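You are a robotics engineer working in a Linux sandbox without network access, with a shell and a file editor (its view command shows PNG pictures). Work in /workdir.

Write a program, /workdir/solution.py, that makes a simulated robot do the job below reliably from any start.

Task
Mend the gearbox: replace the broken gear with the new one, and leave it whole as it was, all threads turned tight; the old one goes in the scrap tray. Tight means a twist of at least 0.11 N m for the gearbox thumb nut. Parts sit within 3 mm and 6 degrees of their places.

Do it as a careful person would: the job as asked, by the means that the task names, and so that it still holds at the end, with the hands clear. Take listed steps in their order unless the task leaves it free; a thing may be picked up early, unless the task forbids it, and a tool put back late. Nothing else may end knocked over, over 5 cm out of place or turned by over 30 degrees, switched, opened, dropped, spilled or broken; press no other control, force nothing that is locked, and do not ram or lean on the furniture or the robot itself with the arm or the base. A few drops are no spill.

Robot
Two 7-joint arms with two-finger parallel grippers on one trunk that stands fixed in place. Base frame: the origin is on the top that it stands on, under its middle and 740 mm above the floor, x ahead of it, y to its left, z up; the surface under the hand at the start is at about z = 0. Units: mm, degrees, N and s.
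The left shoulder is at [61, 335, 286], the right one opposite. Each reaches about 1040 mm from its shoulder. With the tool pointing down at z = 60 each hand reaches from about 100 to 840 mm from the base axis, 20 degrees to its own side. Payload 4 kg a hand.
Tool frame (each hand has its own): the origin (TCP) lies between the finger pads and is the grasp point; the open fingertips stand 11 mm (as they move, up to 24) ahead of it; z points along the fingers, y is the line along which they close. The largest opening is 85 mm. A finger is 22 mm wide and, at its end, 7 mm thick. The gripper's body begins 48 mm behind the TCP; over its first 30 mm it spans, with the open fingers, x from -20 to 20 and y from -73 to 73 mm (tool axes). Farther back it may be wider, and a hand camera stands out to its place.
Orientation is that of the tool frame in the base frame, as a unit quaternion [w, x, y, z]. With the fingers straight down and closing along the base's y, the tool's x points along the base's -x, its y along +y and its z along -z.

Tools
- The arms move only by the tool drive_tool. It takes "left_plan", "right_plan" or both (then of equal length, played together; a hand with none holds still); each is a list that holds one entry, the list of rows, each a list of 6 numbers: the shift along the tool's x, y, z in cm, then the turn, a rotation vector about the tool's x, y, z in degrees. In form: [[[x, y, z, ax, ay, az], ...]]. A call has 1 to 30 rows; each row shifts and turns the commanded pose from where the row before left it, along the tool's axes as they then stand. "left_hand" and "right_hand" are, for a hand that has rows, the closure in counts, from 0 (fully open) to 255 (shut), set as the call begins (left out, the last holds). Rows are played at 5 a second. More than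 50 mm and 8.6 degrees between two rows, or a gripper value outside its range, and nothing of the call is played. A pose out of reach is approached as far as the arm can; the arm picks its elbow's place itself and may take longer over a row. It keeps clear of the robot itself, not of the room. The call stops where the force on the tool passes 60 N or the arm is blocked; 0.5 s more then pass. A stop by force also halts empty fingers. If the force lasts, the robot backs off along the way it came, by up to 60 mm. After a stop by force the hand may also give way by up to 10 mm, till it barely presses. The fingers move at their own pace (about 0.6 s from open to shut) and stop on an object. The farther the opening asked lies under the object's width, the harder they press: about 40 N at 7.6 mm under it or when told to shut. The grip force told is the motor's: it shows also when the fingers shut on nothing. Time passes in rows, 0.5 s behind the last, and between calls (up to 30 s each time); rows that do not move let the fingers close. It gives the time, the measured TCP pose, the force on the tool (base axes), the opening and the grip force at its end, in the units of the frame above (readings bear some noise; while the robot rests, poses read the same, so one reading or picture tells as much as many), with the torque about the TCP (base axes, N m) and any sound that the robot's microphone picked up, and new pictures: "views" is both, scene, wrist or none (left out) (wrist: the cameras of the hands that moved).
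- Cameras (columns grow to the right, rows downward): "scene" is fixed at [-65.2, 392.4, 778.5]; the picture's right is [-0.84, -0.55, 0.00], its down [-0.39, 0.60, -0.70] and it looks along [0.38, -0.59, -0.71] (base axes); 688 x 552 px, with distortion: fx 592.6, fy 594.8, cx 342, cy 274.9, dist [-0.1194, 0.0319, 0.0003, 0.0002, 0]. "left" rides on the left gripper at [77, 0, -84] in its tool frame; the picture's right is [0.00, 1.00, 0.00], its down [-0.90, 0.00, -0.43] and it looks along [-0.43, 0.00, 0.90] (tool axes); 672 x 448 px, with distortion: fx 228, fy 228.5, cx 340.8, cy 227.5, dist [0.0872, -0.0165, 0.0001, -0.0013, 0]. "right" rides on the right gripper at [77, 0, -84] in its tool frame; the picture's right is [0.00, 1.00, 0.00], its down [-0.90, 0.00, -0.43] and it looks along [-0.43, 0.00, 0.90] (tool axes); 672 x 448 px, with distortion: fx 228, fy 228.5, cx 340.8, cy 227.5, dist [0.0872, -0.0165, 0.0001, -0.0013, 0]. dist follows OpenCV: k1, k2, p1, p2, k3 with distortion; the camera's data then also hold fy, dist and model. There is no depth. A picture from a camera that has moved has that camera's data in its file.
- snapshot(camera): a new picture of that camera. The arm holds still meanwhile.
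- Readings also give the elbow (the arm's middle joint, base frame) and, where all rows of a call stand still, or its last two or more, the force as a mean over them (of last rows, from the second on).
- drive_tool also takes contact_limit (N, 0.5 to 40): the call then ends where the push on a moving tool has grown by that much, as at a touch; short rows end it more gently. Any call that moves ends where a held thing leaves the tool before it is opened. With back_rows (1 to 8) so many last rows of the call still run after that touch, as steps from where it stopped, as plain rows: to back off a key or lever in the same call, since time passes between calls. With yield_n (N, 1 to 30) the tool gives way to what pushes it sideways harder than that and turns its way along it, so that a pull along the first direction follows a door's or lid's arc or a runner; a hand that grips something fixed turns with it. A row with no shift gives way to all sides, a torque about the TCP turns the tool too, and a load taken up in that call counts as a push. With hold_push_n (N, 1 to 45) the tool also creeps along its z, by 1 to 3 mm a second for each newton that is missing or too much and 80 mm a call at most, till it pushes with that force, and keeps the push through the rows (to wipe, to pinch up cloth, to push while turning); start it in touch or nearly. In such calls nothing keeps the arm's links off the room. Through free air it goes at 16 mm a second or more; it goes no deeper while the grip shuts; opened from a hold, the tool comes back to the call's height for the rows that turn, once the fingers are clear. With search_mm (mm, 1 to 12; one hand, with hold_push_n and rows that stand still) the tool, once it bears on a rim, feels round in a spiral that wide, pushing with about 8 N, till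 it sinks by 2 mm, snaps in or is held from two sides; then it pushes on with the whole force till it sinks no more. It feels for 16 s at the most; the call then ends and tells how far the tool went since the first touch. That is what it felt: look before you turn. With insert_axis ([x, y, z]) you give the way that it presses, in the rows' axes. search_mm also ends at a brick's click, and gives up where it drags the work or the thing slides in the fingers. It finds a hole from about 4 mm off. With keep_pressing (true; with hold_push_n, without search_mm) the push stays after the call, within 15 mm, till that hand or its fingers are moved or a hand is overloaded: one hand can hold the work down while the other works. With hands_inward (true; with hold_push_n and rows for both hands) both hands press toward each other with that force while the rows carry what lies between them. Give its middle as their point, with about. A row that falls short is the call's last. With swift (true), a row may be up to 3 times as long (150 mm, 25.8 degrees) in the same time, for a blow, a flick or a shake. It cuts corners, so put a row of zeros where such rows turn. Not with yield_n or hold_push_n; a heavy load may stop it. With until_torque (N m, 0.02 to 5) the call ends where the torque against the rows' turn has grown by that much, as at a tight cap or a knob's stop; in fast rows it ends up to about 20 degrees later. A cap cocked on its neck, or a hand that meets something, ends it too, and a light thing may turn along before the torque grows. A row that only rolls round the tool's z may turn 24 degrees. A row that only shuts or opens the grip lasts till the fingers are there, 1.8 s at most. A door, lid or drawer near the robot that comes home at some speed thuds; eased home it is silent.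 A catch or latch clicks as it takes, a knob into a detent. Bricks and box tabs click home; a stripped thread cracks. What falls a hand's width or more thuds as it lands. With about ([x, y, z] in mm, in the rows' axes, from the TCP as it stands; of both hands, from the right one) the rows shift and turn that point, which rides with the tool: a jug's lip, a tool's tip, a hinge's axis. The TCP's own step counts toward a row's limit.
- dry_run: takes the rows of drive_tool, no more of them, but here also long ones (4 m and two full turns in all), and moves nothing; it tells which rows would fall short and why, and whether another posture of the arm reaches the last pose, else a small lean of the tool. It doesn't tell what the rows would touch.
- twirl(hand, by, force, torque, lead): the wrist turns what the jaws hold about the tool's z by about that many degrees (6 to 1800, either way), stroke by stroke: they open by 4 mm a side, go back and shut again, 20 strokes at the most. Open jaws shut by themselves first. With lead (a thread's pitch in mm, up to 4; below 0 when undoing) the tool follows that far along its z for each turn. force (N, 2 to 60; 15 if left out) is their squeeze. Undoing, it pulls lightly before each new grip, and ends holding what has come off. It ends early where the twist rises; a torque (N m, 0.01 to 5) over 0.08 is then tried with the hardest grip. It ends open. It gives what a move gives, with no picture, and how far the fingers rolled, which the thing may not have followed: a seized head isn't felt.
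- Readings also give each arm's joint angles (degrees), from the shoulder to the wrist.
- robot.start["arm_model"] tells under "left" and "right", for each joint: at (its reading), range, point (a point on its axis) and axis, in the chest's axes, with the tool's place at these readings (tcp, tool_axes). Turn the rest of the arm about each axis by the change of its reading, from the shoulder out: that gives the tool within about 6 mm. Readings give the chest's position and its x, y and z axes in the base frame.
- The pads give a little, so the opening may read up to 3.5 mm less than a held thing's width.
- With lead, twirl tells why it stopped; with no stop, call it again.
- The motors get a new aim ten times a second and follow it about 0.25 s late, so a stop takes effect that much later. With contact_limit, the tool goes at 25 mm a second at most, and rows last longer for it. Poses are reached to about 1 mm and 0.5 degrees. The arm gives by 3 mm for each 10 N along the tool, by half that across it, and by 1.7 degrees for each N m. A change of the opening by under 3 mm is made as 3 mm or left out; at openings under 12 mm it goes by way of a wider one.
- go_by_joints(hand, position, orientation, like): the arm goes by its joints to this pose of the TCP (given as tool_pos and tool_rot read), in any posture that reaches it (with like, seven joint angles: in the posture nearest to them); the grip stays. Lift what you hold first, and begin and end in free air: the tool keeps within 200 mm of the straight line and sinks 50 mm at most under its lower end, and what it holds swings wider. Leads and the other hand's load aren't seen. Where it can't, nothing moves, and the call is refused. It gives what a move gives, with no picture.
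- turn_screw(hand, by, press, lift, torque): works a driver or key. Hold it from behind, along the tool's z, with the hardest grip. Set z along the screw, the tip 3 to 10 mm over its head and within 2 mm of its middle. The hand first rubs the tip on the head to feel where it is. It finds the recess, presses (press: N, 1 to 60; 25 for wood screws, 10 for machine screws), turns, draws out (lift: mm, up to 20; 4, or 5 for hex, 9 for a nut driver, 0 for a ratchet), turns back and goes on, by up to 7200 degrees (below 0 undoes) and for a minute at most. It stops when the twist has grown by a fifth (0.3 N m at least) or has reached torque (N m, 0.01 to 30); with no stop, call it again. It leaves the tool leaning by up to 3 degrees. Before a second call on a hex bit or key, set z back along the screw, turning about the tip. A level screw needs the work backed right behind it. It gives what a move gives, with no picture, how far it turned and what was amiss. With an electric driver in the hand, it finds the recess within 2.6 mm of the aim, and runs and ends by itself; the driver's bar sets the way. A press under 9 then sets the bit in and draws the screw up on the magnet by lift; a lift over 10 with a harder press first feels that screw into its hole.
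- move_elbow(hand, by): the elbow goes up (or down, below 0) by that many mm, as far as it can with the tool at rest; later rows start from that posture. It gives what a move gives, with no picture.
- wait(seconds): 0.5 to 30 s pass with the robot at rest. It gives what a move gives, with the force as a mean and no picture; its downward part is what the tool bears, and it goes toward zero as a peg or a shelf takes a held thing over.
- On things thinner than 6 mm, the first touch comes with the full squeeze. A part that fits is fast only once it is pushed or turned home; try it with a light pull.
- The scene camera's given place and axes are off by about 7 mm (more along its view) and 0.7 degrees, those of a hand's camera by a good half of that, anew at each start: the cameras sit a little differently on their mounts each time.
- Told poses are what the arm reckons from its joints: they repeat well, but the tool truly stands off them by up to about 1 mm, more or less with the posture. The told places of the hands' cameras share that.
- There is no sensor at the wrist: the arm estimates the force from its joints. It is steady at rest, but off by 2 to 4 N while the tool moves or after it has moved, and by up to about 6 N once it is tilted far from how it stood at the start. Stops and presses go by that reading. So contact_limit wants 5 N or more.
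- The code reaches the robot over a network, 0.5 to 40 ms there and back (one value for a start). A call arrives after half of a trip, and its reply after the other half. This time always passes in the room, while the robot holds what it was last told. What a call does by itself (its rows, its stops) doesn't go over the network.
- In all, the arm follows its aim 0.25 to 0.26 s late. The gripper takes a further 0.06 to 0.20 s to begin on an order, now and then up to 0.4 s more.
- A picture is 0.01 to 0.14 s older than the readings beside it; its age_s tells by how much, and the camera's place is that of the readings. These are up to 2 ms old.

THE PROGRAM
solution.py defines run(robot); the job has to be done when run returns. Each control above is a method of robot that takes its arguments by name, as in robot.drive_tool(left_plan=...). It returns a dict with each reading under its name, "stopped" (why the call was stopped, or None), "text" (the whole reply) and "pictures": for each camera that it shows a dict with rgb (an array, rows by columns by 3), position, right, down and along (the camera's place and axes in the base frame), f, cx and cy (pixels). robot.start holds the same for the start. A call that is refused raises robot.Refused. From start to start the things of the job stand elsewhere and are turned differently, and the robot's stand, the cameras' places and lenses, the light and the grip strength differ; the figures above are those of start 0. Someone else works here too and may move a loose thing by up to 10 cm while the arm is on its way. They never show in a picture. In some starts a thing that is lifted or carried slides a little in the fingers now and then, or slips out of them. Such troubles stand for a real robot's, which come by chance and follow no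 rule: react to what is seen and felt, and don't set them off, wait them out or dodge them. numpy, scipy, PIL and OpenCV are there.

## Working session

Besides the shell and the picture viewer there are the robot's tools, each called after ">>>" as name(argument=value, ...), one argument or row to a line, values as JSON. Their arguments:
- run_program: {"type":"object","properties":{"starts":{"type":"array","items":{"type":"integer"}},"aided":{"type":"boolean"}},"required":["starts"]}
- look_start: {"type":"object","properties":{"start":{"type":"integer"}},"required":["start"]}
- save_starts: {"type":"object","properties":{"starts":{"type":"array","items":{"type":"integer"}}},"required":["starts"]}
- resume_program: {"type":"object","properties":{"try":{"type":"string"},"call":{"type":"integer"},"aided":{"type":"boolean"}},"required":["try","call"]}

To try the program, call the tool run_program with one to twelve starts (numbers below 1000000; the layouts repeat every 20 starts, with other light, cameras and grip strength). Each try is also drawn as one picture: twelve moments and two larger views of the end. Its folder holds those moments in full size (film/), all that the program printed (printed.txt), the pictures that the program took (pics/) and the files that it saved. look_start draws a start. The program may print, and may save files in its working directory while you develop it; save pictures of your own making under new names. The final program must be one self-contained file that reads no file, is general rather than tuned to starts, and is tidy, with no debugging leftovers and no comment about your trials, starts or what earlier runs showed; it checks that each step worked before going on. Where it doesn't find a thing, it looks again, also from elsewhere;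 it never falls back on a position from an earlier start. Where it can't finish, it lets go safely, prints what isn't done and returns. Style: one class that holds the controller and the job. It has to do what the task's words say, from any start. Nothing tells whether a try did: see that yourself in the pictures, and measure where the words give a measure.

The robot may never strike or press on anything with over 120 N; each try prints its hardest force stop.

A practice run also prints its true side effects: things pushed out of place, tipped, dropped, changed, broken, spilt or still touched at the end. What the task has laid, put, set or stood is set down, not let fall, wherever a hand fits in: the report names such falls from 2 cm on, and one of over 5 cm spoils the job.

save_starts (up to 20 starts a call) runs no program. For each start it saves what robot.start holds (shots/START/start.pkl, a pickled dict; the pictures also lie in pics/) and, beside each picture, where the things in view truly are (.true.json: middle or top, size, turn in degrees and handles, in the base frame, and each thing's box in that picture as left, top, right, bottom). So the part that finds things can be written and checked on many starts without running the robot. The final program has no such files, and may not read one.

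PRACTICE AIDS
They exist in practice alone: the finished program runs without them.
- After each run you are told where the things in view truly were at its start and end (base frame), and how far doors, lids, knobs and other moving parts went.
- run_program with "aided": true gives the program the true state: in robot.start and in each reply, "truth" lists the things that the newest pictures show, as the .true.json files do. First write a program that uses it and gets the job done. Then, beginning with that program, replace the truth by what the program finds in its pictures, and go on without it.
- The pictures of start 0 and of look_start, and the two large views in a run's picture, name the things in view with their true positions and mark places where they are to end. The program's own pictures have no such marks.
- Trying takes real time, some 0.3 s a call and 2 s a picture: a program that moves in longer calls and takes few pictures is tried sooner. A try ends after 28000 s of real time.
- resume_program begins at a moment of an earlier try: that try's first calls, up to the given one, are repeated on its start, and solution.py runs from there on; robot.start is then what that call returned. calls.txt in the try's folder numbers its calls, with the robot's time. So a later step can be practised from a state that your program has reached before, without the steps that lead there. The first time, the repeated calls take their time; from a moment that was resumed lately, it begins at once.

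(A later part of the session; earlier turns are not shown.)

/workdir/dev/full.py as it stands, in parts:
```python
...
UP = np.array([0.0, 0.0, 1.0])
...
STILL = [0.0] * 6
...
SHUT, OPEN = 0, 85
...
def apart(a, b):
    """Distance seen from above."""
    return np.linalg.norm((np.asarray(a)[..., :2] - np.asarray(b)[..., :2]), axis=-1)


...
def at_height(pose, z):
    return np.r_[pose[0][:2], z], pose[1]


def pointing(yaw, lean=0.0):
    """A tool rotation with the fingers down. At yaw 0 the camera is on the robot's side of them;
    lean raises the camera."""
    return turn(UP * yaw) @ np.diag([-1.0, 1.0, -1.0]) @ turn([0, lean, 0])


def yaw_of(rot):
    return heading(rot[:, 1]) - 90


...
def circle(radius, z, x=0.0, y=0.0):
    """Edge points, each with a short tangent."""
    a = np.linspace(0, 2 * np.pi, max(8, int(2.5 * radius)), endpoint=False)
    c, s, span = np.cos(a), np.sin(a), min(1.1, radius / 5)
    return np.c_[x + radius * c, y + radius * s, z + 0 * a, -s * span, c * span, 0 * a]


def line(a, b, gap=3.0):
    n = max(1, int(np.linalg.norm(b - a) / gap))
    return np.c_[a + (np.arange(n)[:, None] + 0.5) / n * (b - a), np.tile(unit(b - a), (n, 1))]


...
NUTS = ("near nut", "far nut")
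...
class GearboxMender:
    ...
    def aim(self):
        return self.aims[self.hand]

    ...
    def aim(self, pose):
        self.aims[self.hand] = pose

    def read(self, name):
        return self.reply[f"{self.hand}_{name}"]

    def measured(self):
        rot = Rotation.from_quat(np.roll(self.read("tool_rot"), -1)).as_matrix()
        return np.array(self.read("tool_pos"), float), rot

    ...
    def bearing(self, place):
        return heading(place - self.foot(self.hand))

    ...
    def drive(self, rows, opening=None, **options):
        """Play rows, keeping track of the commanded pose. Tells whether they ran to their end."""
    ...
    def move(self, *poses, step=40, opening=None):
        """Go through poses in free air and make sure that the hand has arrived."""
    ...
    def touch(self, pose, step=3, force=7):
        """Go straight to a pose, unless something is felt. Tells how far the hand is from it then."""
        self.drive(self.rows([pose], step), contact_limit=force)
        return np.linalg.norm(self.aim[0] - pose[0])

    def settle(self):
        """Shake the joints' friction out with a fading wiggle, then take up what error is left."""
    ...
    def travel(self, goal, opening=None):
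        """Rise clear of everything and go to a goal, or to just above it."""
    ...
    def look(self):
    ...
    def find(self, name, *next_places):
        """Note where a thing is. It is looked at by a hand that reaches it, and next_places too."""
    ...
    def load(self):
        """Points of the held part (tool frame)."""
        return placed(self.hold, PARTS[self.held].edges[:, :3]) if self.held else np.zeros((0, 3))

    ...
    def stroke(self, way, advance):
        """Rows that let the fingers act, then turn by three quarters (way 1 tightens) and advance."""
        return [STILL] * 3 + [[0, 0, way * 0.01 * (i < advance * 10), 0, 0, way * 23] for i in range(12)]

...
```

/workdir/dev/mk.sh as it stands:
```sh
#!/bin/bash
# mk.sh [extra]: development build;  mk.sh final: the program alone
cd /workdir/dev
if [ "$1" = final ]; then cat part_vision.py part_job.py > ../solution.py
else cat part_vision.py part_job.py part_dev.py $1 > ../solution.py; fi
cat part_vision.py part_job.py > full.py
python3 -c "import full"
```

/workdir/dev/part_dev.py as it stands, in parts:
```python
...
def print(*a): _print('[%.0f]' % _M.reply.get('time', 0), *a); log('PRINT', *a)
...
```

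```bash
cd /workdir; grep -n "TRUTH gearbox thumb" runs/009_start0/printed.txt | tail -8; cut -c1-150 runs/010_start0/printed.txt | grep -v "^twist" ; cat runs/011_start0/printed.txt | cut -c1-150; cat dev/e10.py | head -50
```

```text
27:    TRUTH gearbox thumb nut [338.0, 89.0, 70.0] 12.0 0
28:    TRUTH gearbox thumb nut [240.0, 11.0, 6.0] -90.0 0
33:    TRUTH gearbox thumb nut [338.0, 89.0, 70.0] -74.0 0
34:    TRUTH gearbox thumb nut [240.0, 11.0, 6.0] -90.0 0
37:    TRUTH gearbox thumb nut [338.0, 89.0, 70.0] -74.0 0
38:    TRUTH gearbox thumb nut [240.0, 11.0, 6.0] -90.0 0
44:    TRUTH gearbox thumb nut [338.0, 89.0, 69.0] -74.0 0
45:    TRUTH gearbox thumb nut [240.0, 11.0, 6.0] -90.0 0
raw 740.6 r [337.   88.5  85.6] yaw 0.2 e [ 0.4 -0.3  0.1] [0.3 0.3 0.1] F [0.7, 0.4, -1.8] T [-0.07, 0.14, -0.04] w 32.8 0.1 
jgo 741.4 r [337.2  89.4  85.2] yaw 0.1 e [-0.4  0.7 -0.3] [ 0.1 -0.1  0.1] F [0.4, 0.9, -2.3] T [-0.25, 0.06, -0.04] w 32.8 0.1 
twirl 810.1 r [337.4  88.5  84. ] yaw 140.8 e [-0.2 -0.2 -1.5] [  0.1   0.1 140.8] F [0.3, 1.2, -1.2] T [-0.21, 0.1, 0.02] w 32.8 0.1 
    TEXT fingers rolled: 759.0
    TEXT strokes: 8
    TRUTH gearbox thumb nut [338.0, 89.0, 67.0] 167.0 0
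twirl 873.2 r [337.2  88.5  84.2] yaw -59.3 e [-0.2  0.   0.2] [  0.3   0.2 159.8] F [0.1, 2.8, 0.7] T [-0.4, 0.08, -0.03] w 32.8 0.1 the twist at the
    TEXT fingers rolled: 415.0
    TEXT strokes: 8
    TRUTH gearbox thumb nut [338.0, 89.0, 66.0] 47.0 0
grip 873.9 r [337.2  88.5  84.3] yaw -59.3 e [0.  0.  0.1] [ 0.1 -0.1  0. ] F [0.0, 2.6, 0.9] T [-0.37, 0.08, -0.03] w 32.8 0.0 
jgo 876.6 r [337.6  89.2  85.3] yaw -0.0 e [ 0.   0.5 -0.2] [ 0.  -0.1  0. ] F [1.0, 1.2, -1.3] T [-0.19, 0.23, 0.0] w 32.8 0.0 
raw 878.3 r [337.4  88.7  85.2] yaw -0.0 e [-0.2  0.  -0.3] [-0.2 -0.1  0. ] F [1.5, -1.5, 0.4] T [-0.33, 0.36, -0.04] w 22.3 40.1 
    TRUTH gearbox thumb nut [338.0, 89.0, 66.0] 47.0 0
    TRUTH gearbox thumb nut [338.0, 89.0, 66.0] 47.0 0
    TRUTH gearbox thumb nut [338.0, 89.0, 66.0] 47.0 0
    TRUTH gearbox thumb nut [338.0, 89.0, 66.0] 46.0 0
    TRUTH gearbox thumb nut [338.0, 89.0, 66.0] 45.0 0
    TRUTH gearbox thumb nut [338.0, 89.0, 66.0] 44.0 0
    TRUTH gearbox thumb nut [338.0, 89.0, 66.0] 43.0 0
    TRUTH gearbox thumb nut [338.0, 89.0, 66.0] 42.0 0
grip 904.4 r [337.3  88.9  84.9] yaw -68.2 e [ 0.   0.  -0.1] [ 0.  -0.  -0.5] F [-0.3, 0.8, -0.2] T [-0.13, 0.01, -0.05] w 32.0 0.1 
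jgo 908.1 r [337.5  89.3  84.8] yaw 0.1 e [ 0.   0.7 -0.2] [-0.1  0.   0.1] F [1.0, 1.4, 0.9] T [-0.17, 0.2, -0.02] w 32.0 0.1 
cw grip
[[-13.06  39.38   0.28  39.85]
 [-36.68  25.75   0.38  39.74]
 [-60.69  20.38   0.33  39.81]
 [-84.89  17.75   0.25  39.8 ]]
ccw free
[[-82.61  17.    -0.04   0.05]
 [-58.54  17.    -0.03   0.03]
 [-34.59  17.    -0.07   0.14]
 [-10.61  17.    -0.02   0.06]]
cw free
[[-13.41  17.     0.03   0.04]
 [-37.52  17.     0.     0.05]
 [-61.49  17.    -0.02   0.05]
 [-85.4   17.    -0.01   0.09]]
ccw grip
[[-78.49  17.88  -0.26  39.89]
 [-46.48  19.62  -0.25  39.74]
 [-14.34  21.5   -0.24  39.83]
 [ 17.51  23.38  -0.26  39.88]
 [ 49.55  25.25  -0.23  39.7 ]]
cw grip2
[[  46.39   25.75    0.18   39.81]
 [  14.53   24.12    0.26   39.74]
 [ -17.36   22.12    0.31   39.77]
 [ -49.38   19.38    0.33   39.96]
 [ -81.45   17.      0.27   39.88]
 [-113.44   15.62    0.27   39.7 ]
 [-145.43   14.38    0.29   39.96]]
def run(robot):
    b=B(robot); h='right'
    log={}
    def nut(r):
        return [t['yaw'] for t in r['truth'] if 'nut' in t['name'] and t['centre'][1]>70 and t['centre'][2]>50][0]
    def sweep(name,step,n,grip):
        robot.drive_tool(right_plan=[[Z]*3],right_hand=grip); L=[]
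        for i in range(n):
            r=robot.drive_tool(right_plan=[[[0,0,0,0,0,step]]])
            R=quat(r['right_tool_rot'])
            L.append((np.degrees(np.arctan2(-R[0,1],R[1,1])),nut(r),r['right_wrist_torque'][2],r['right_gripper_force']))
        L=np.array(L); log[name]=L
        print(name); print(np.round(L.reshape(-1,8,4).mean(1),3)); pickle.dump(log,open('log.pkl','wb'))
    b.grip(h,cnt(32)); b.jgo(h,[337.5,88.6,85],Y(0))
    sweep('cw grip',3,32,255)
    sweep('ccw free',-3,32,cnt(32))
    sweep('cw free',3,32,cnt(32))
    sweep('ccw grip',-4,40,255)
    sweep('cw grip2',4,56,255)
```

```bash
cd /workdir/runs; for r in 023_start0 023_start2 023_start9 023_start6; do echo $r; awk '/===== mount far nut/,/===== mount handwheel/' $r/log.txt | grep "check_hold.*cpu\|twist\b.*cpu\|inspect.*nut.* 66\|CONTACT" | cut -c1-150; done; grep -n "nut" 015_start1/printed.txt | tail -20 | cut -c1-200
```

```text
023_start0
   > check_hold far nut True [-0.1 -0.  20.2] lean -0.1 at [336.9 -89.9  87. ] TRUE [336.0, -90.0, 87.0] y-43.0 t0 cpu 0.1
#344 519.8 touch r 9 [338.4 -89.   91.1] y16.7 t0 F [3.8 1.  0.1] w 22.3 {'contact_limit': 7} row 8 (right hand): CONTACT; the 
   > twist 0.243 cpu 0.1
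   > inspect far nut [336.8 -90.2  66. ] h89.8 t0 TRUE [338.0, -89.0, 66.0] y-52.0 t0 cpu 0.2
   > check_hold near nut True [-0.4 -0.  19.9] lean 0.1 at [338.5  87.9  87.3] TRUE [338.0, 88.0, 87.0] y-25.0 t0 cpu 0.1
#416 653.3 touch r 9 [338.   88.9  90.7] y32.7 t0 F [-1.1  1.9  0.4] w 22.0 {'contact_limit': 7} row 9 (right hand): CONTACT; the 
   > twist 0.208 cpu 0.1
   > inspect near nut [337.4  87.6  66. ] h89.8 t0 TRUE [338.0, 89.0, 66.0] y-48.0 t0 cpu 0.2
023_start2
   > check_hold far nut True [ 0.4  0.  20. ] lean -0.1 at [ 389.1 -138.5   86.9] TRUE [389.0, -139.0, 87.0] y-36.0 t0 cpu 0.1
#363 548.1 touch r 9 [ 388.9 -138.5   91.1] y6.2 t0 F [-0.5 -0.6  2.6] w 22.3 {'contact_limit': 7} row 8 (right hand): CONTACT; the 
   > twist 0.439 cpu 0.1
   > inspect far nut [ 388.7 -138.9   66. ] h90.1 t0 TRUE [388.0, -139.0, 66.0] y-50.0 t0 cpu 0.2
   > check_hold near nut True [ 0.6 -0.  20.9] lean 0.2 at [388.3  38.1  86.6] TRUE [388.0, 38.0, 87.0] y-39.0 t0 cpu 0.1
#435 682.0 touch r 9 [389.2  39.7  94.7] y24.2 t0 F [-0.6 -0.6  4.3] w 22.3 {'contact_limit': 7} row 7 (right hand): CONTACT; the 
#437 700.3 touch r 4 [388.8  39.5  93.9] y23.1 t0 F [-0.6 -0.3  2.5] w 22.3 {'contact_limit': 7} row 3 (right hand): CONTACT; the 
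   > twist 0.346 cpu 0.1
   > inspect near nut [388.4  38.9  66. ] h90.1 t0 TRUE [388.0, 39.0, 66.0] y-64.0 t0 cpu 0.2
023_start9
   > check_hold far nut True [-2.7  0.  21. ] lean 0.2 at [340.1 -87.1  86.2] TRUE [339.0, -87.0, 87.0] y-42.0 t0 cpu 0.1
#433 669.8 touch r 20 [146.6 -79.1  26.1] y-89.8 t0 F [ 0.6 -0.7  1.5] w 22.4 {'contact_limit': 7} row 19 (right hand): CONTACT; the
   > check_hold far nut True [-3.7  0.  21.2] lean 0.2 at [340.1 -87.3  85.4] TRUE [339.0, -88.0, 87.0] y-42.0 t0 cpu 0.1
#456 696.1 touch r 20 [146.2 -78.7  28.3] y-89.8 t0 F [ 0.5 -1.8  0. ] w 22.4 {'contact_limit': 7} row 18 (right hand): CONTACT; the
   > check_hold far nut True [-2.9  0.  20.7] lean 0.1 at [339.9 -87.7  86.3] TRUE [339.0, -88.0, 87.0] y-41.0 t1 cpu 0.1
#478 722.5 touch r 20 [146.7 -78.7  27.4] y-89.8 t0 F [ 1.1 -1.7  2.1] w 22.4 {'contact_limit': 7} row 18 (right hand): CONTACT; the
   > check_hold far nut True [-3.2  0.  19.8] lean 0.0 at [339.7 -86.7  87. ] TRUE [339.0, -87.0, 87.0] y-41.0 t1 cpu 0.1
#500 748.4 touch r 20 [146.8 -78.9  26.1] y-89.8 t0 F [ 2.6 -2.3  0.8] w 22.4 {'contact_limit': 7} row 18 (right hand): CONTACT; the
   > check_hold far nut True [-2.5  0.  19.7] lean 0.2 at [340.1 -87.4  87. ] TRUE [340.0, -87.0, 87.0] y-41.0 t0 cpu 0.1
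#521 771.6 touch r 9 [336.1 -89.9  90.7] y16.9 t0 F [ 3.7 -2.6  0.7] w 22.0 {'contact_limit': 7} row 8 (right hand): CONTACT; the 
   > twist 0.271 cpu 0.1
   > inspect far nut [338.3 -88.4  66. ] h89.9 t0 TRUE [338.0, -89.0, 66.0] y-62.0 t0 cpu 0.2
   > check_hold near nut True [-1.9  0.  19.9] lean 0.0 at [341.3  90.4  87.4] TRUE [341.0, 90.0, 87.0] y-15.0 t1 cpu 0.1
#595 911.8 touch r 9 [336.8  87.8  90.6] y32.4 t0 F [ 0.4 -0.5 -0.5] w 22.4 {'contact_limit': 7} row 9 (right hand): CONTACT; the 
   > twist 0.241 cpu 0.0
   > inspect near nut [338.6  89.4  66. ] h89.9 t0 TRUE [338.0, 89.0, 66.0] y-38.0 t0 cpu 0.1
023_start6
   > check_hold far nut True [-0.3 -0.  20.1] lean 0.2 at [387.8 -89.6  86.8] TRUE [387.0, -89.0, 87.0] y-25.0 t1 cpu 0.1
#332 504.9 touch r 9 [388.2 -89.6  93.7] y12.1 t0 F [-0.8  0.7  0. ] w 22.4 {'contact_limit': 7} row 7 (right hand): CONTACT; the 
#334 512.2 touch r 3 [389.2 -89.2  90.3] y12.3 t1 F [-0.6  0.6  1.7] w 22.4 {'contact_limit': 7} row 3 (right hand): CONTACT; the 
   > twist 0.069 cpu 0.1
   > twist 0.130 cpu 0.1
   > twist 0.171 cpu 0.1
   > inspect far nut [387.9 -90.2  66. ] h89.7 t0 TRUE [388.0, -89.0, 66.0] y-39.0 t0 cpu 0.2
   > check_hold near nut True [-0.2 -0.  21. ] lean 0.3 at [389.3  87.5  87.7] TRUE [388.0, 87.0, 88.0] y-35.0 t1 cpu 0.1
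#464 711.0 touch r 9 [389.3  88.6  91.6] y28.0 t0 F [ 2.1 -0.5 -2.1] w 22.4 {'contact_limit': 7} row 9 (right hand): CONTACT; the 
   > twist 0.010 cpu 0.1
   > twist 0.070 cpu 0.0
   > twist 0.131 cpu 0.1
   > twist 0.378 cpu 0.1
   > inspect near nut [389.   87.6  66. ] h89.7 t0 TRUE [388.0, 89.0, 66.0] y-66.0 t0 cpu 0.2
251:    TRUTH 76 hover nutA [256.0, 189.0, 6.0] -165.0 tilt 0 in tool [  0.2   0.1 119.1]
253:    TRUTH 77 near nutA [256.0, 189.0, 6.0] -165.0 tilt 0 in tool [ 0.1  0.6 50.7]
256:    TRUTH 78 around nutA [256.0, 189.0, 6.0] -165.0 tilt 0 in tool [-0.4  0.6 20.8]
258:    TRUTH 79 grasped nutA [256.0, 189.0, 6.0] -165.0 tilt 0 in tool [-0.3  0.6 20.7]
260:    TRUTH 80 held nutA [255.0, 190.0, 90.0] -165.0 tilt 0 in tool [ 0.2  0.4 20.6]
263:    TRUTH 81 over nutA [338.0, 90.0, 90.0] -43.0 tilt 0 in tool [-1.  -0.2 20.8]
265:    TRUTH 82 touch nutA [338.0, 89.0, 71.0] -43.0 tilt 0 in tool [-1.2  0.5 20.5]
270:    TRUTH 83 in nutA [338.0, 89.0, 70.0] 41.0 tilt 0 in tool [-1.1 -0.5 20.5]
299:    TRUTH 84 in nutA [338.0, 89.0, 66.0] -69.0 tilt 0 in tool [-1.1  0.4 20.5]
304:    TRUTH 85 seated nutA [338.0, 89.0, 66.0] -69.0 tilt 0 in tool [-0.6  1.  59.2]
307:    TRUTH 86 hover nutB [337.0, -291.0, 6.0] -150.0 tilt 0 in tool [ -0.1   1.8 118.8]
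309:    TRUTH 87 near nutB [337.0, -291.0, 6.0] -150.0 tilt 0 in tool [-1.2  1.1 49.7]
312:    TRUTH 88 around nutB [337.0, -291.0, 6.0] -150.0 tilt 0 in tool [-0.7  1.  19.9]
314:    TRUTH 89 grasped nutB [337.0, -291.0, 6.0] -150.0 tilt 0 in tool [-0.7  1.1 19.9]
316:    TRUTH 90 held nutB [337.0, -290.0, 91.0] -150.0 tilt 0 in tool [ 0.1  0.9 19.8]
319:    TRUTH 91 over nutB [338.0, -88.0, 92.0] -43.0 tilt 0 in tool [-1.4  0.  19.6]
321:    TRUTH 92 touch nutB [338.0, -89.0, 71.0] -43.0 tilt 0 in tool [-1.1  0.4 19.7]
326:    TRUTH 93 in nutB [338.0, -89.0, 70.0] 42.0 tilt 0 in tool [-1.2 -0.6 18.5]
355:    TRUTH 94 in nutB [338.0, -89.0, 66.0] -64.0 tilt 0 in tool [-0.7  0.6 19.8]
360:    TRUTH 95 seated nutB [338.0, -89.0, 66.0] -64.0 tilt 0 in tool [-1.1  0.5 58.8]
```

```bash
cd /workdir; cat > dev/x0.py <<'EOF'

def _load(m, path):
    m.__dict__.update(pickle.load(open(path, 'rb')))
    m.aim = m.measured()
EOF
cat > dev/x1.py <<'EOF'

def _dev(m):
    _load(m, '/workdir/runs/023_start6/state_strip_near_nut.pkl')
    D = []
    def sweep(tag, step, n, opening, name):
        m.drive([STILL] * 3, opening)
        for _ in range(n):
            m.drive([[0, 0, 0, 0, 0, step]])
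            t = min((t for t in m.reply['truth'] if 'nut' in t['name']), key=lambda t: apart(t['centre'], m.aim[0]))
            D.append((name, tag, yaw_of(m.measured()[1]), t['yaw'], m.read('wrist_torque')[2], m.read('gripper_force'), m.reply['time'], m.read('joint angles'), m.read('ft_force'), m.read('wrist_torque')))
        pickle.dump(D, open('D.pkl', 'wb'))
    for name in NUTS:
        place = m.find(name)[0]
        tool = place + UP * 20.3, pointing(m.bearing(place) + 150)
        m.travel(tool, 40); m.touch(tool, 5, 10); m.settle(); m.look()
        for rep in range(3):
            sweep('free ccw', -3, 40, 32, name)
            sweep('free cw', 3, 40, 32, name)
            sweep('grip ccw', -3, 40, SHUT, name)
            sweep('grip cw', 3, 50, SHUT, name)
            sweep('free ccw', -3, 10, 32, name)
        m.move(at_height(m.aim, 130))
EOF
cat dev/x0.py dev/x1.py > dev/x.py; dev/mk.sh x.py
```

```text
(no output)
```

>>> resume_program(
  try="023_start6",
  call=67,
  aided=true,
)

```text
start 6: the program ran to its end; ended at 927 s after 1130 calls; force stops 0; side effects: none; picture: runs/025_start6/film.png
truly, at the start (base frame, mm): new gear middle [131.0, 141.0, 18.0], turned 118.0 degrees; yellow gear middle [388.0, -38.0, 40.0], turned -90.0 degrees; green top plate middle [388.0, 0.0, 55.0], turned -90.0 degrees; gearbox thumb nut middle [388.0, 89.0, 66.0], turned -90.0 degrees; gearbox thumb nut middle [388.0, -89.0, 66.0], turned -90.0 degrees; red handwheel middle [388.0, 38.0, 74.0], turned -90.0 degrees; broken gear middle [388.0, 0.0, 40.0], turned -90.0 degrees; scrap tray top [279.0, -171.0, 4.0], turned -109.0 degrees; brass pole middle [478.0, 299.0, 47.0], turned -90.0 degrees; leaflet middle [602.0, -51.0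, 133.0], turned -100.0 degrees; brass pole middle [478.0, 337.0, 47.0], turned -90.0 degrees; brass pole middle [478.0, 375.0, 47.0], turned -90.0 degrees; white horse middle [408.0, 344.0, 22.0], turned -97.0 degrees; brass pole middle [478.0, 413.0, 47.0], turned -90.0 degrees; pole block middle [478.0, 375.0, 7.0], turned -90.0 degrees; white horse middle [353.0, 339.0, 22.0], turned -87.0 degrees
truly, at the end (base frame, mm): steel pinion middle [388.0, 38.0, 49.0], turned -102.0 degrees; new gear middle [131.0, 141.0, 18.0], turned 118.0 degrees; yellow gear middle [388.0, -38.0, 40.0], turned -90.0 degrees; green top plate middle [388.0, 0.0, 55.0], turned -90.0 degrees; gearbox thumb nut middle [388.0, 89.0, 66.0], turned -115.0 degrees; gearbox thumb nut middle [388.0, -89.0, 66.0], turned -113.0 degrees; red handwheel middle [357.0, 201.0, 11.0], turned -90.0 degrees; broken gear middle [388.0, 0.0, 40.0], turned -90.0 degrees; scrap tray top [279.0, -171.0, 4.0], turned -109.0 degrees; scrap tray middle [279.0, -171.0, 12.0], turned -109.0 degrees; leaflet middle [602.0, -51.0, 133.0], turned -100.0 degrees; brass pole middle [478.0, 451.0, 47.0], turned -90.0 degrees; brass pole middle [478.0, 413.0, 47.0], turned -90.0 degrees; brass pole middle [478.0, 375.0, 47.0], turned -90.0 degrees; white horse middle [403.0, 444.0, 22.0], turned -86.0 degrees; brass pole middle [478.0, 337.0, 47.0], turned -90.0 degrees
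```

```bash
cd /workdir; cat > dev/t20.py <<'EOF'
import pickle, sys, numpy as np, cv2
D = pickle.load(open(sys.argv[1], 'rb'))
img = np.full((900, 1400, 3), 255, np.uint8)
col = {'free ccw': (200,200,200), 'free cw': (120,120,120), 'grip ccw': (255,0,0), 'grip cw': (0,0,255)}
n = len(D)
for y in np.arange(-.4, .41, .1):
    cv2.line(img, (0, int(200 - y*450)), (1400, int(200 - y*450)), (220,220,220)); cv2.putText(img, '%.1f' % y, (0, int(200 - y*450)), 0, .4, (0,0,0))
    cv2.line(img, (0, int(680 - y*450)), (1400, int(680 - y*450)), (220,220,220)); cv2.putText(img, '%.1f' % y, (0, int(680 - y*450)), 0, .4, (0,0,0))
for a in range(-130, 41, 10): cv2.putText(img, str(a), (int(700 + (a + 45) * 7.5) - 10, 890), 0, .4, (0,0,0))
for i, d in enumerate(D):
    cv2.circle(img, (30 + int(i / n * 1360), int(200 - d[4] * 450)), 2, col[d[1]], -1)
    cv2.circle(img, (30 + int(i / n * 1360), int(400 - (d[3] + 120) * 1.0)), 1, (0,150,0), -1)
    if 'grip' in d[1]: cv2.circle(img, (int(700 + (d[3] + 45) * 7.5), int(680 - d[4] * 450)), 2, col[d[1]], -1)
cv2.imwrite('dev/a.png', img)
import itertools
for k, g in itertools.groupby(D, key=lambda d: d[:2]):
    g = list(g)
    if 'grip' in k[1]: print(k, [int(d[3]) for d in g][:50:2], 'T %.3f' % np.mean([d[4] for d in g[-15:]]))
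    else: print(k, 'T %.3f sd %.3f' % (np.mean([d[4] for d in g]), np.std([d[4] for d in g])), g[-1][7])
EOF
python3 dev/t20.py runs/025_start6/D.pkl
```

```text
('near nut', 'free ccw') T -0.002 sd 0.086 [48.5, 43.4, -4.9, 85.5, 3.6, 51.4, 87.1]
('near nut', 'free cw') T -0.021 sd 0.074 [67.2, 45.0, 27.3, 86.5, -24.0, 54.5, -11.2]
('near nut', 'grip ccw') [-87, -81, -75, -69, -63, -57, -51, -45, -39, -33, -27, -21, -15, -9, -3, 3, 9, 15, 21, 27] T -0.013
('near nut', 'grip cw') [27, 21, 16, 9, 3, -3, -9, -15, -21, -26, -33, -38, -44, -50, -57, -62, -69, -75, -80, -86, -92, -98, -103, -104, -107] T -0.033
('near nut', 'free ccw') T 0.007 sd 0.081 [48.9, 43.4, -4.5, 85.4, 3.6, 51.6, 87.2]
('near nut', 'free cw') T -0.071 sd 0.085 [67.3, 44.8, 27.3, 86.7, -23.8, 54.2, -11.1]
('near nut', 'grip ccw') [-107, -101, -95, -89, -83, -77, -71, -65, -59, -53, -47, -41, -35, -29, -23, -17, -11, -4, 2, 8] T -0.120
('near nut', 'grip cw') [8, 1, -4, -10, -16, -22, -28, -34, -40, -46, -52, -58, -64, -70, -76, -82, -87, -93, -98, -99, -103, -107, -111, -111, -111] T 0.104
('near nut', 'free ccw') T -0.076 sd 0.077 [49.4, 43.3, -3.6, 85.5, 2.8, 51.5, 87.6]
('near nut', 'free cw') T -0.037 sd 0.058 [67.5, 45.1, 27.8, 86.4, -24.2, 54.7, -10.9]
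('near nut', 'grip ccw') [-111, -111, -111, -107, -102, -96, -90, -84, -78, -71, -65, -59, -54, -48, -41, -35, -29, -23, -17, -11] T -0.095
('near nut', 'grip cw') [-11, -17, -23, -29, -35, -41, -47, -53, -59, -65, -71, -77, -83, -89, -95, -100, -105, -109, -113, -114, -114, -115, -115, -115, -115] T 0.213
('near nut', 'free ccw') T 0.004 sd 0.032 [67.5, 45.1, 27.5, 86.3, -23.7, 54.8, -11.5]
('far nut', 'free ccw') T -0.021 sd 0.072 [35.2, 31.0, -1.3, 112.1, 1.1, 36.9, 88.7]
('far nut', 'free cw') T -0.072 sd 0.086 [58.7, 33.8, 32.4, 112.6, -26.9, 41.5, -4.0]
('far nut', 'grip ccw') [-87, -81, -76, -70, -64, -58, -52, -46, -40, -34, -29, -23, -17, -11, -5, 1, 7, 13, 18, 24] T -0.046
('far nut', 'grip cw') [24, 18, 12, 6, 0, -6, -12, -18, -24, -30, -37, -43, -49, -55, -61, -67, -73, -79, -85, -91, -97, -102, -108, -111, -113] T 0.047
('far nut', 'free ccw') T -0.049 sd 0.080 [35.2, 31.1, -1.2, 111.7, 1.1, 37.4, 88.9]
('far nut', 'free cw') T -0.073 sd 0.096 [59.4, 33.7, 33.5, 112.8, -28.0, 41.6, -3.0]
('far nut', 'grip ccw') [-113, -109, -104, -98, -92, -86, -79, -73, -67, -61, -55, -49, -43, -37, -31, -25, -19, -13, -7, -1] T -0.005
('far nut', 'grip cw') [-1, -7, -12, -18, -24, -31, -37, -42, -48, -54, -60, -66, -72, -78, -84, -90, -96, -101, -105, -109, -109, -110, -110, -112, -112] T 0.277
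('far nut', 'free ccw') T -0.068 sd 0.087 [35.2, 31.1, -1.3, 111.8, 1.1, 37.1, 89.0]
('far nut', 'free cw') T -0.075 sd 0.098 [59.2, 33.7, 33.3, 112.9, -27.8, 41.4, -3.1]
('far nut', 'grip ccw') [-112, -110, -104, -98, -92, -86, -79, -73, -67, -62, -55, -49, -43, -37, -31, -25, -19, -13, -7, -1] T -0.145
('far nut', 'grip cw') [0, -7, -12, -19, -24, -30, -36, -43, -48, -55, -61, -66, -72, -78, -84, -90, -96, -101, -105, -108, -109, -109, -109, -112, -112] T 0.213
('far nut', 'free ccw') T -0.064 sd 0.052 [59.0, 33.7, 32.8, 112.6, -27.2, 41.7, -3.5]
```

View /workdir/dev/a.png

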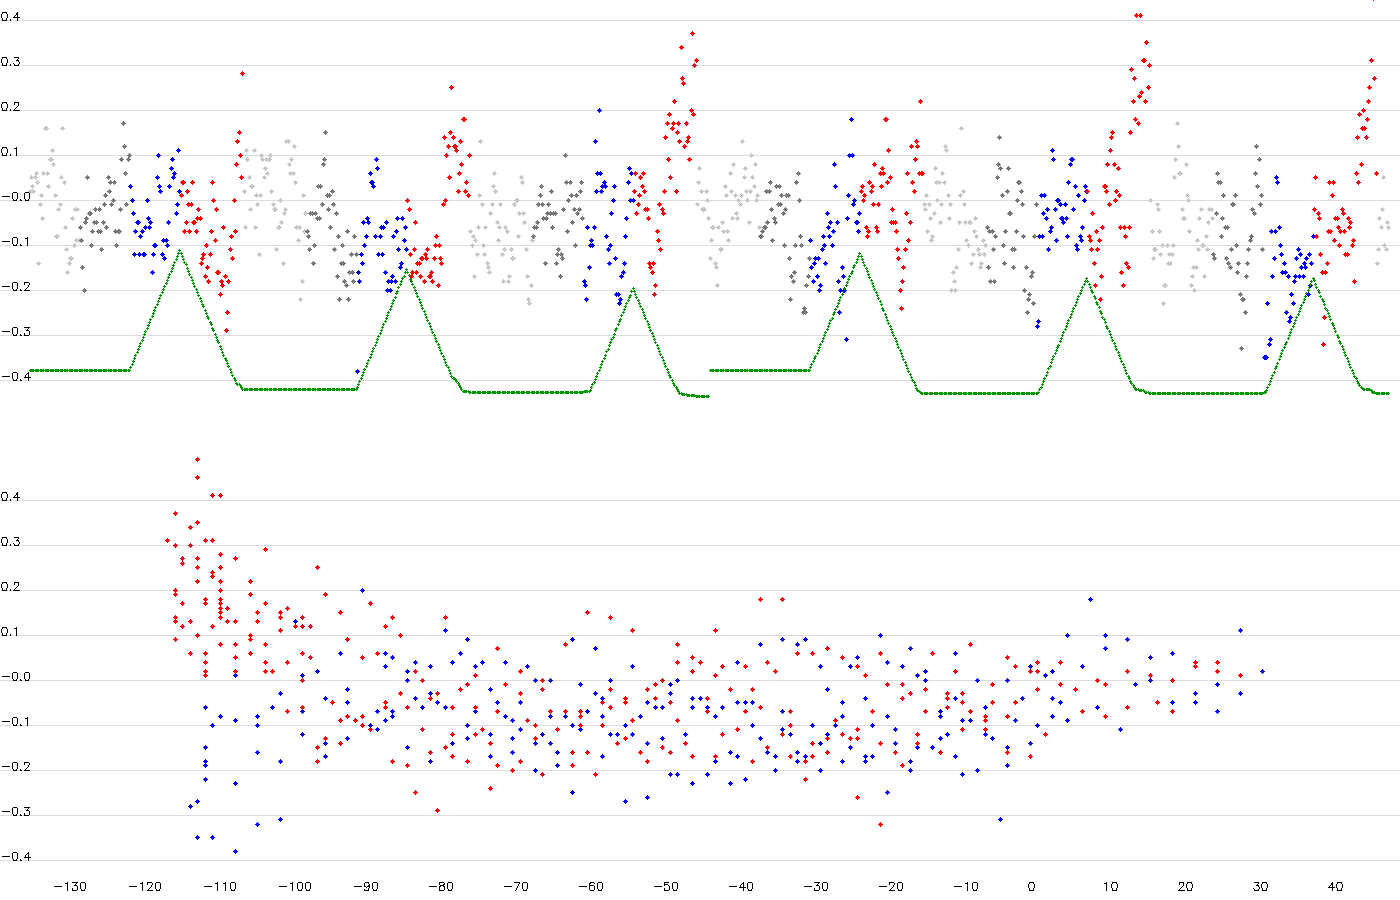

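```bash
cd /workdir; cat > dev/x1.py <<'EOF'

def _dev(m):
    _load(m, '/workdir/runs/023_start6/state_strip_near_nut.pkl')
    def yaw(): return min((t for t in m.reply['truth'] if 'nut' in t['name']), key=lambda t: apart(t['centre'], m.aim[0]))['yaw']
    def pairs(n, rows, opening):
        A, B, Y = [], [], []
        for _ in range(n):
            m.drive([STILL] * 3 + rows, SHUT); A.append(m.read('wrist_torque')[2])
            m.drive([STILL], opening); B.append(m.read('wrist_torque')[2]); Y.append(int(yaw()))
        m.drive([[0, 0, 0, 0, 0, -r[5]] for r in rows] * n, 32)
        d = np.array(A) - B
        print(Y[0], Y[-1], np.round(d, 2).tolist(), 'mean %.3f sd %.3f' % (d.mean(), d.std()), 'B %.3f %.3f' % (np.mean(B), np.std(B)), m.heard)
    for name in NUTS:
        place = m.find(name)[0]
        tool = place + UP * 20.3, pointing(m.bearing(place) - 24)
        m.travel(tool, 40); m.touch(tool, 5, 10); m.settle(); m.look()
        m.drive(m.stroke(1, 0), 32)
        m.drive(m.stroke(-1, 0), SHUT); m.drive(m.stroke(1, 0), 32)
        m.drive(m.stroke(-1, 0), SHUT); m.drive([STILL] * 3, 32)
        print(name, yaw())
        for _ in range(8): pairs(10, [[0, 0, 0, 0, 0, 6]] * 2, 32)
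        for _ in range(2): pairs(10, [[0, 0, 0, 0, 0, 4]], 32)
        for _ in range(2): pairs(10, [[0, 0, 0, 0, 0, 10]] * 2, 32)
        for _ in range(8):
            m.drive(m.stroke(1, 0), SHUT); m.drive(m.stroke(-1, 0), 32); print('stroke', yaw(), m.heard)
        for _ in range(2): pairs(10, [[0, 0, 0, 0, 0, 6]] * 2, 32)
        m.move(at_height(m.aim, 130))
EOF
cat dev/x0.py dev/x1.py > dev/x.py; dev/mk.sh x.py
```

```text
(no output)
```

>>> resume_program(
  try="023_start6",
  call=67,
  aided=true,
)

```text
start 6: the program ran to its end; ended at 1222 s after 650 calls; force stops 0; side effects: none; picture: runs/026_start6/film.png
truly, at the start (base frame, mm): new gear middle [131.0, 141.0, 18.0], turned 118.0 degrees; yellow gear middle [388.0, -38.0, 40.0], turned -90.0 degrees; green top plate middle [388.0, 0.0, 55.0], turned -90.0 degrees; gearbox thumb nut middle [388.0, 89.0, 66.0], turned -90.0 degrees; gearbox thumb nut middle [388.0, -89.0, 66.0], turned -90.0 degrees; red handwheel middle [388.0, 38.0, 74.0], turned -90.0 degrees; broken gear middle [388.0, 0.0, 40.0], turned -90.0 degrees; scrap tray top [279.0, -171.0, 4.0], turned -109.0 degrees; brass pole middle [478.0, 299.0, 47.0], turned -90.0 degrees; leaflet middle [602.0, -51.0, 133.0], turned -100.0 degrees; brass pole middle [478.0, 337.0, 47.0], turned -90.0 degrees; brass pole middle [478.0, 375.0, 47.0], turned -90.0 degrees; white horse middle [408.0, 344.0, 22.0], turned -97.0 degrees; brass pole middle [478.0, 413.0, 47.0], turned -90.0 degrees; pole block middle [478.0, 375.0, 7.0], turned -90.0 degrees; white horse middle [353.0, 339.0, 22.0], turned -87.0 degrees
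truly, at the end (base frame, mm): steel pinion middle [388.0, 38.0, 49.0], turned -102.0 degrees; new gear middle [131.0, 141.0, 18.0], turned 118.0 degrees; yellow gear middle [388.0, -38.0, 40.0], turned -90.0 degrees; green top plate middle [388.0, 0.0, 55.0], turned -90.0 degrees; gearbox thumb nut middle [388.0, 89.0, 66.0], turned -141.0 degrees; gearbox thumb nut middle [388.0, -89.0, 66.0], turned -139.0 degrees; red handwheel middle [357.0, 201.0, 11.0], turned -90.0 degrees; broken gear middle [388.0, 0.0, 40.0], turned -90.0 degrees; scrap tray top [279.0, -171.0, 4.0], turned -109.0 degrees; scrap tray middle [279.0, -171.0, 12.0], turned -109.0 degrees; leaflet middle [602.0, -51.0, 133.0], turned -100.0 degrees; brass pole middle [478.0, 451.0, 47.0], turned -90.0 degrees; brass pole middle [478.0, 413.0, 47.0], turned -90.0 degrees; brass pole middle [478.0, 375.0, 47.0], turned -90.0 degrees; white horse middle [403.0, 444.0, 22.0], turned -86.0 degrees; brass pole middle [478.0, 337.0, 47.0], turned -90.0 degrees
0.24, 0.36, 0.13, 0.27, 0.06, 0.2, 0.18] mean 0.213 sd 0.077 B -0.048 0.109  pop
[507] -127 -129 [0.25, 0.27, 0.33, 0.18, 0.32, 0.15, 0.18, 0.17, 0.17, 0.22] mean 0.224 sd 0.062 B -0.051 0.028  pop
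[517] stroke -130.0  pop
[527] stroke -131.0  pop
[537] stroke -132.0  pop
[547] stroke -133.0  pop
[558] stroke -134.0  pop
[568] stroke -135.0  pop
[578] stroke -137.0  pop
[589] stroke -138.0  pop
[623] -138 -139 [0.11, 0.32, 0.17, 0.29, 0.21, 0.31, 0.1, 0.27, 0.22, 0.24] mean 0.224 sd 0.074 B -0.082 0.057  pop
[655] -140 -141 [0.28, 0.35, 0.25, 0.21, 0.21, 0.33, 0.2, 0.23, 0.11, 0.23] mean 0.240 sd 0.065 B -0.079 0.060  pop
[688] far nut 100.0
[721] 88 -20 [0.01, 0.03, 0.01, 0.05, -0.05, 0.08, -0.01, 0.09, 0.03, -0.09] mean 0.015 sd 0.052 B -0.070 0.064  pop
[754] -33 -140 [0.02, 0.02, 0.04, -0.01, -0.06, 0.12, -0.03, -0.07, -0.05, 0.05] mean 0.003 sd 0.056 B -0.063 0.062  pop
[788] -152 101 [0.01, -0.01, -0.04, 0.03, 0.0, 0.08, 0.08, 0.0, 0.09, -0.02] mean 0.022 sd 0.044 B -0.022 0.096  pop
[820] 89 -20 [-0.02, 0.07, 0.03, 0.04, 0.01, 0.01, 0.03, 0.01, -0.03, 0.05] mean 0.020 sd 0.029 B -0.067 0.092  pop
[854] -32 -113 [-0.02, 0.02, -0.01, 0.08, -0.08, 0.01, 0.33, 0.22, 0.18, 0.26] mean 0.099 sd 0.132 B -0.070 0.085  pop
[887] -113 -115 [0.19, 0.26, 0.27, 0.14, 0.19, 0.29, 0.15, 0.23, 0.13, 0.39] mean 0.224 sd 0.077 B -0.073 0.044  pop
[920] -116 -118 [0.25, 0.15, 0.25, 0.17, 0.28, 0.26, 0.23, 0.16, 0.05, 0.27] mean 0.207 sd 0.069 B -0.101 0.085  pop
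[953] -118 -120 [0.24, 0.25, 0.24, 0.09, 0.13, 0.14, 0.34, 0.13, 0.19, 0.26] mean 0.201 sd 0.074 B -0.100 0.079  pop
[982] -120 -121 [0.14, 0.14, 0.28, 0.27, 0.29, 0.19, 0.23, 0.25, 0.29, 0.33] mean 0.241 sd 0.062 B -0.060 0.060  pop
[1010] -121 -123 [0.19, 0.18, 0.18, 0.21, 0.29, 0.24, 0.24, 0.26, 0.36, 0.31] mean 0.246 sd 0.057 B -0.022 0.070  pop
[1044] -123 -125 [0.27, 0.3, 0.23, 0.22, 0.03, 0.21, 0.17, 0.19, 0.14, 0.3] mean 0.206 sd 0.077 B -0.067 0.106  pop
[1076] -125 -127 [0.23, 0.29, 0.26, 0.07, 0.06, 0.27, 0.24, 0.26, 0.2, 0.34] mean 0.222 sd 0.086 B -0.036 0.077  pop
[1086] stroke -128.0  pop
[1096] stroke -129.0  pop
[1106] stroke -130.0  pop
[1116] stroke -131.0  pop
[1126] stroke -133.0  pop
[1136] stroke -134.0  pop
[1145] stroke -135.0  pop
[1155] stroke -136.0  pop
[1188] -136 -138 [0.18, 0.09, 0.24, 0.38, 0.18, 0.17, 0.21, 0.29, 0.27, 0.28] mean 0.229 sd 0.077 B -0.017 0.110  pop
[1221] -138 -139 [0.24, 0.16, 0.22, 0.22, 0.22, 0.2, 0.15, 0.22, 0.1, 0.32] mean 0.205 sd 0.056 B 0.019 0.080  pop
```

```bash
cd /workdir; cat runs/026_start6/printed.txt | cut -c1-200
```

```text
[121] near nut 104.0
[153] 91 -18 [0.02, -0.01, 0.0, 0.0, 0.02, -0.01, -0.01, 0.01, -0.02, 0.0] mean 0.000 sd 0.013 B 0.005 0.071  pop
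[187] -30 -138 [0.02, 0.07, 0.01, -0.02, -0.04, -0.01, -0.02, -0.01, -0.01, -0.01] mean -0.002 sd 0.029 B -0.016 0.091  pop
[220] -150 103 [0.04, -0.01, -0.02, 0.03, -0.02, -0.03, 0.02, -0.02, 0.01, -0.02] mean -0.002 sd 0.024 B -0.004 0.090  pop
[252] 91 -18 [0.06, -0.03, -0.01, -0.02, 0.01, -0.01, -0.02, 0.0, -0.02, -0.02] mean -0.006 sd 0.025 B -0.083 0.074  pop
[286] -29 -112 [-0.02, -0.02, -0.01, -0.01, 0.07, 0.07, 0.2, 0.16, 0.27, 0.19] mean 0.090 sd 0.102 B -0.016 0.086  pop
[318] -112 -116 [0.16, 0.2, 0.17, 0.25, 0.15, 0.16, 0.18, 0.31, 0.17, 0.25] mean 0.200 sd 0.050 B 0.004 0.089  pop
[351] -117 -119 [0.24, 0.18, 0.18, 0.32, 0.12, 0.26, 0.21, 0.24, 0.09, 0.37] mean 0.221 sd 0.081 B -0.048 0.079  pop
[383] -119 -121 [0.25, 0.21, 0.18, 0.33, 0.21, 0.14, 0.21, 0.33, 0.16, 0.29] mean 0.231 sd 0.064 B -0.010 0.067  pop
[412] -121 -123 [0.35, 0.29, 0.32, 0.25, 0.11, 0.16, 0.14, 0.28, 0.28, 0.19] mean 0.237 sd 0.077 B -0.118 0.037  pop
[440] -123 -124 [0.26, 0.36, 0.32, 0.22, 0.19, 0.11, 0.13, 0.25, 0.3, 0.2] mean 0.234 sd 0.076 B -0.068 0.077  pop
[474] -124 -126 [0.26, 0.22, 0.21, 0.24, 0.36, 0.13, 0.27, 0.06, 0.2, 0.18] mean 0.213 sd 0.077 B -0.048 0.109  pop
[507] -127 -129 [0.25, 0.27, 0.33, 0.18, 0.32, 0.15, 0.18, 0.17, 0.17, 0.22] mean 0.224 sd 0.062 B -0.051 0.028  pop
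[517] stroke -130.0  pop
[527] stroke -131.0  pop
[537] stroke -132.0  pop
[547] stroke -133.0  pop
[558] stroke -134.0  pop
[568] stroke -135.0  pop
[578] stroke -137.0  pop
[589] stroke -138.0  pop
[623] -138 -139 [0.11, 0.32, 0.17, 0.29, 0.21, 0.31, 0.1, 0.27, 0.22, 0.24] mean 0.224 sd 0.074 B -0.082 0.057  pop
[655] -140 -141 [0.28, 0.35, 0.25, 0.21, 0.21, 0.33, 0.2, 0.23, 0.11, 0.23] mean 0.240 sd 0.065 B -0.079 0.060  pop
[688] far nut 100.0
[721] 88 -20 [0.01, 0.03, 0.01, 0.05, -0.05, 0.08, -0.01, 0.09, 0.03, -0.09] mean 0.015 sd 0.052 B -0.070 0.064  pop
[754] -33 -140 [0.02, 0.02, 0.04, -0.01, -0.06, 0.12, -0.03, -0.07, -0.05, 0.05] mean 0.003 sd 0.056 B -0.063 0.062  pop
[788] -152 101 [0.01, -0.01, -0.04, 0.03, 0.0, 0.08, 0.08, 0.0, 0.09, -0.02] mean 0.022 sd 0.044 B -0.022 0.096  pop
[820] 89 -20 [-0.02, 0.07, 0.03, 0.04, 0.01, 0.01, 0.03, 0.01, -0.03, 0.05] mean 0.020 sd 0.029 B -0.067 0.092  pop
[854] -32 -113 [-0.02, 0.02, -0.01, 0.08, -0.08, 0.01, 0.33, 0.22, 0.18, 0.26] mean 0.099 sd 0.132 B -0.070 0.085  pop
[887] -113 -115 [0.19, 0.26, 0.27, 0.14, 0.19, 0.29, 0.15, 0.23, 0.13, 0.39] mean 0.224 sd 0.077 B -0.073 0.044  pop
[920] -116 -118 [0.25, 0.15, 0.25, 0.17, 0.28, 0.26, 0.23, 0.16, 0.05, 0.27] mean 0.207 sd 0.069 B -0.101 0.085  pop
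[953] -118 -120 [0.24, 0.25, 0.24, 0.09, 0.13, 0.14, 0.34, 0.13, 0.19, 0.26] mean 0.201 sd 0.074 B -0.100 0.079  pop
[982] -120 -121 [0.14, 0.14, 0.28, 0.27, 0.29, 0.19, 0.23, 0.25, 0.29, 0.33] mean 0.241 sd 0.062 B -0.060 0.060  pop
[1010] -121 -123 [0.19, 0.18, 0.18, 0.21, 0.29, 0.24, 0.24, 0.26, 0.36, 0.31] mean 0.246 sd 0.057 B -0.022 0.070  pop
[1044] -123 -125 [0.27, 0.3, 0.23, 0.22, 0.03, 0.21, 0.17, 0.19, 0.14, 0.3] mean 0.206 sd 0.077 B -0.067 0.106  pop
[1076] -125 -127 [0.23, 0.29, 0.26, 0.07, 0.06, 0.27, 0.24, 0.26, 0.2, 0.34] mean 0.222 sd 0.086 B -0.036 0.077  pop
[1086] stroke -128.0  pop
[1096] stroke -129.0  pop
[1106] stroke -130.0  pop
[1116] stroke -131.0  pop
[1126] stroke -133.0  pop
[1136] stroke -134.0  pop
[1145] stroke -135.0  pop
[1155] stroke -136.0  pop
[1188] -136 -138 [0.18, 0.09, 0.24, 0.38, 0.18, 0.17, 0.21, 0.29, 0.27, 0.28] mean 0.229 sd 0.077 B -0.017 0.110  pop
[1221] -138 -139 [0.24, 0.16, 0.22, 0.22, 0.22, 0.2, 0.15, 0.22, 0.1, 0.32] mean 0.205 sd 0.056 B 0.019 0.080  pop
```

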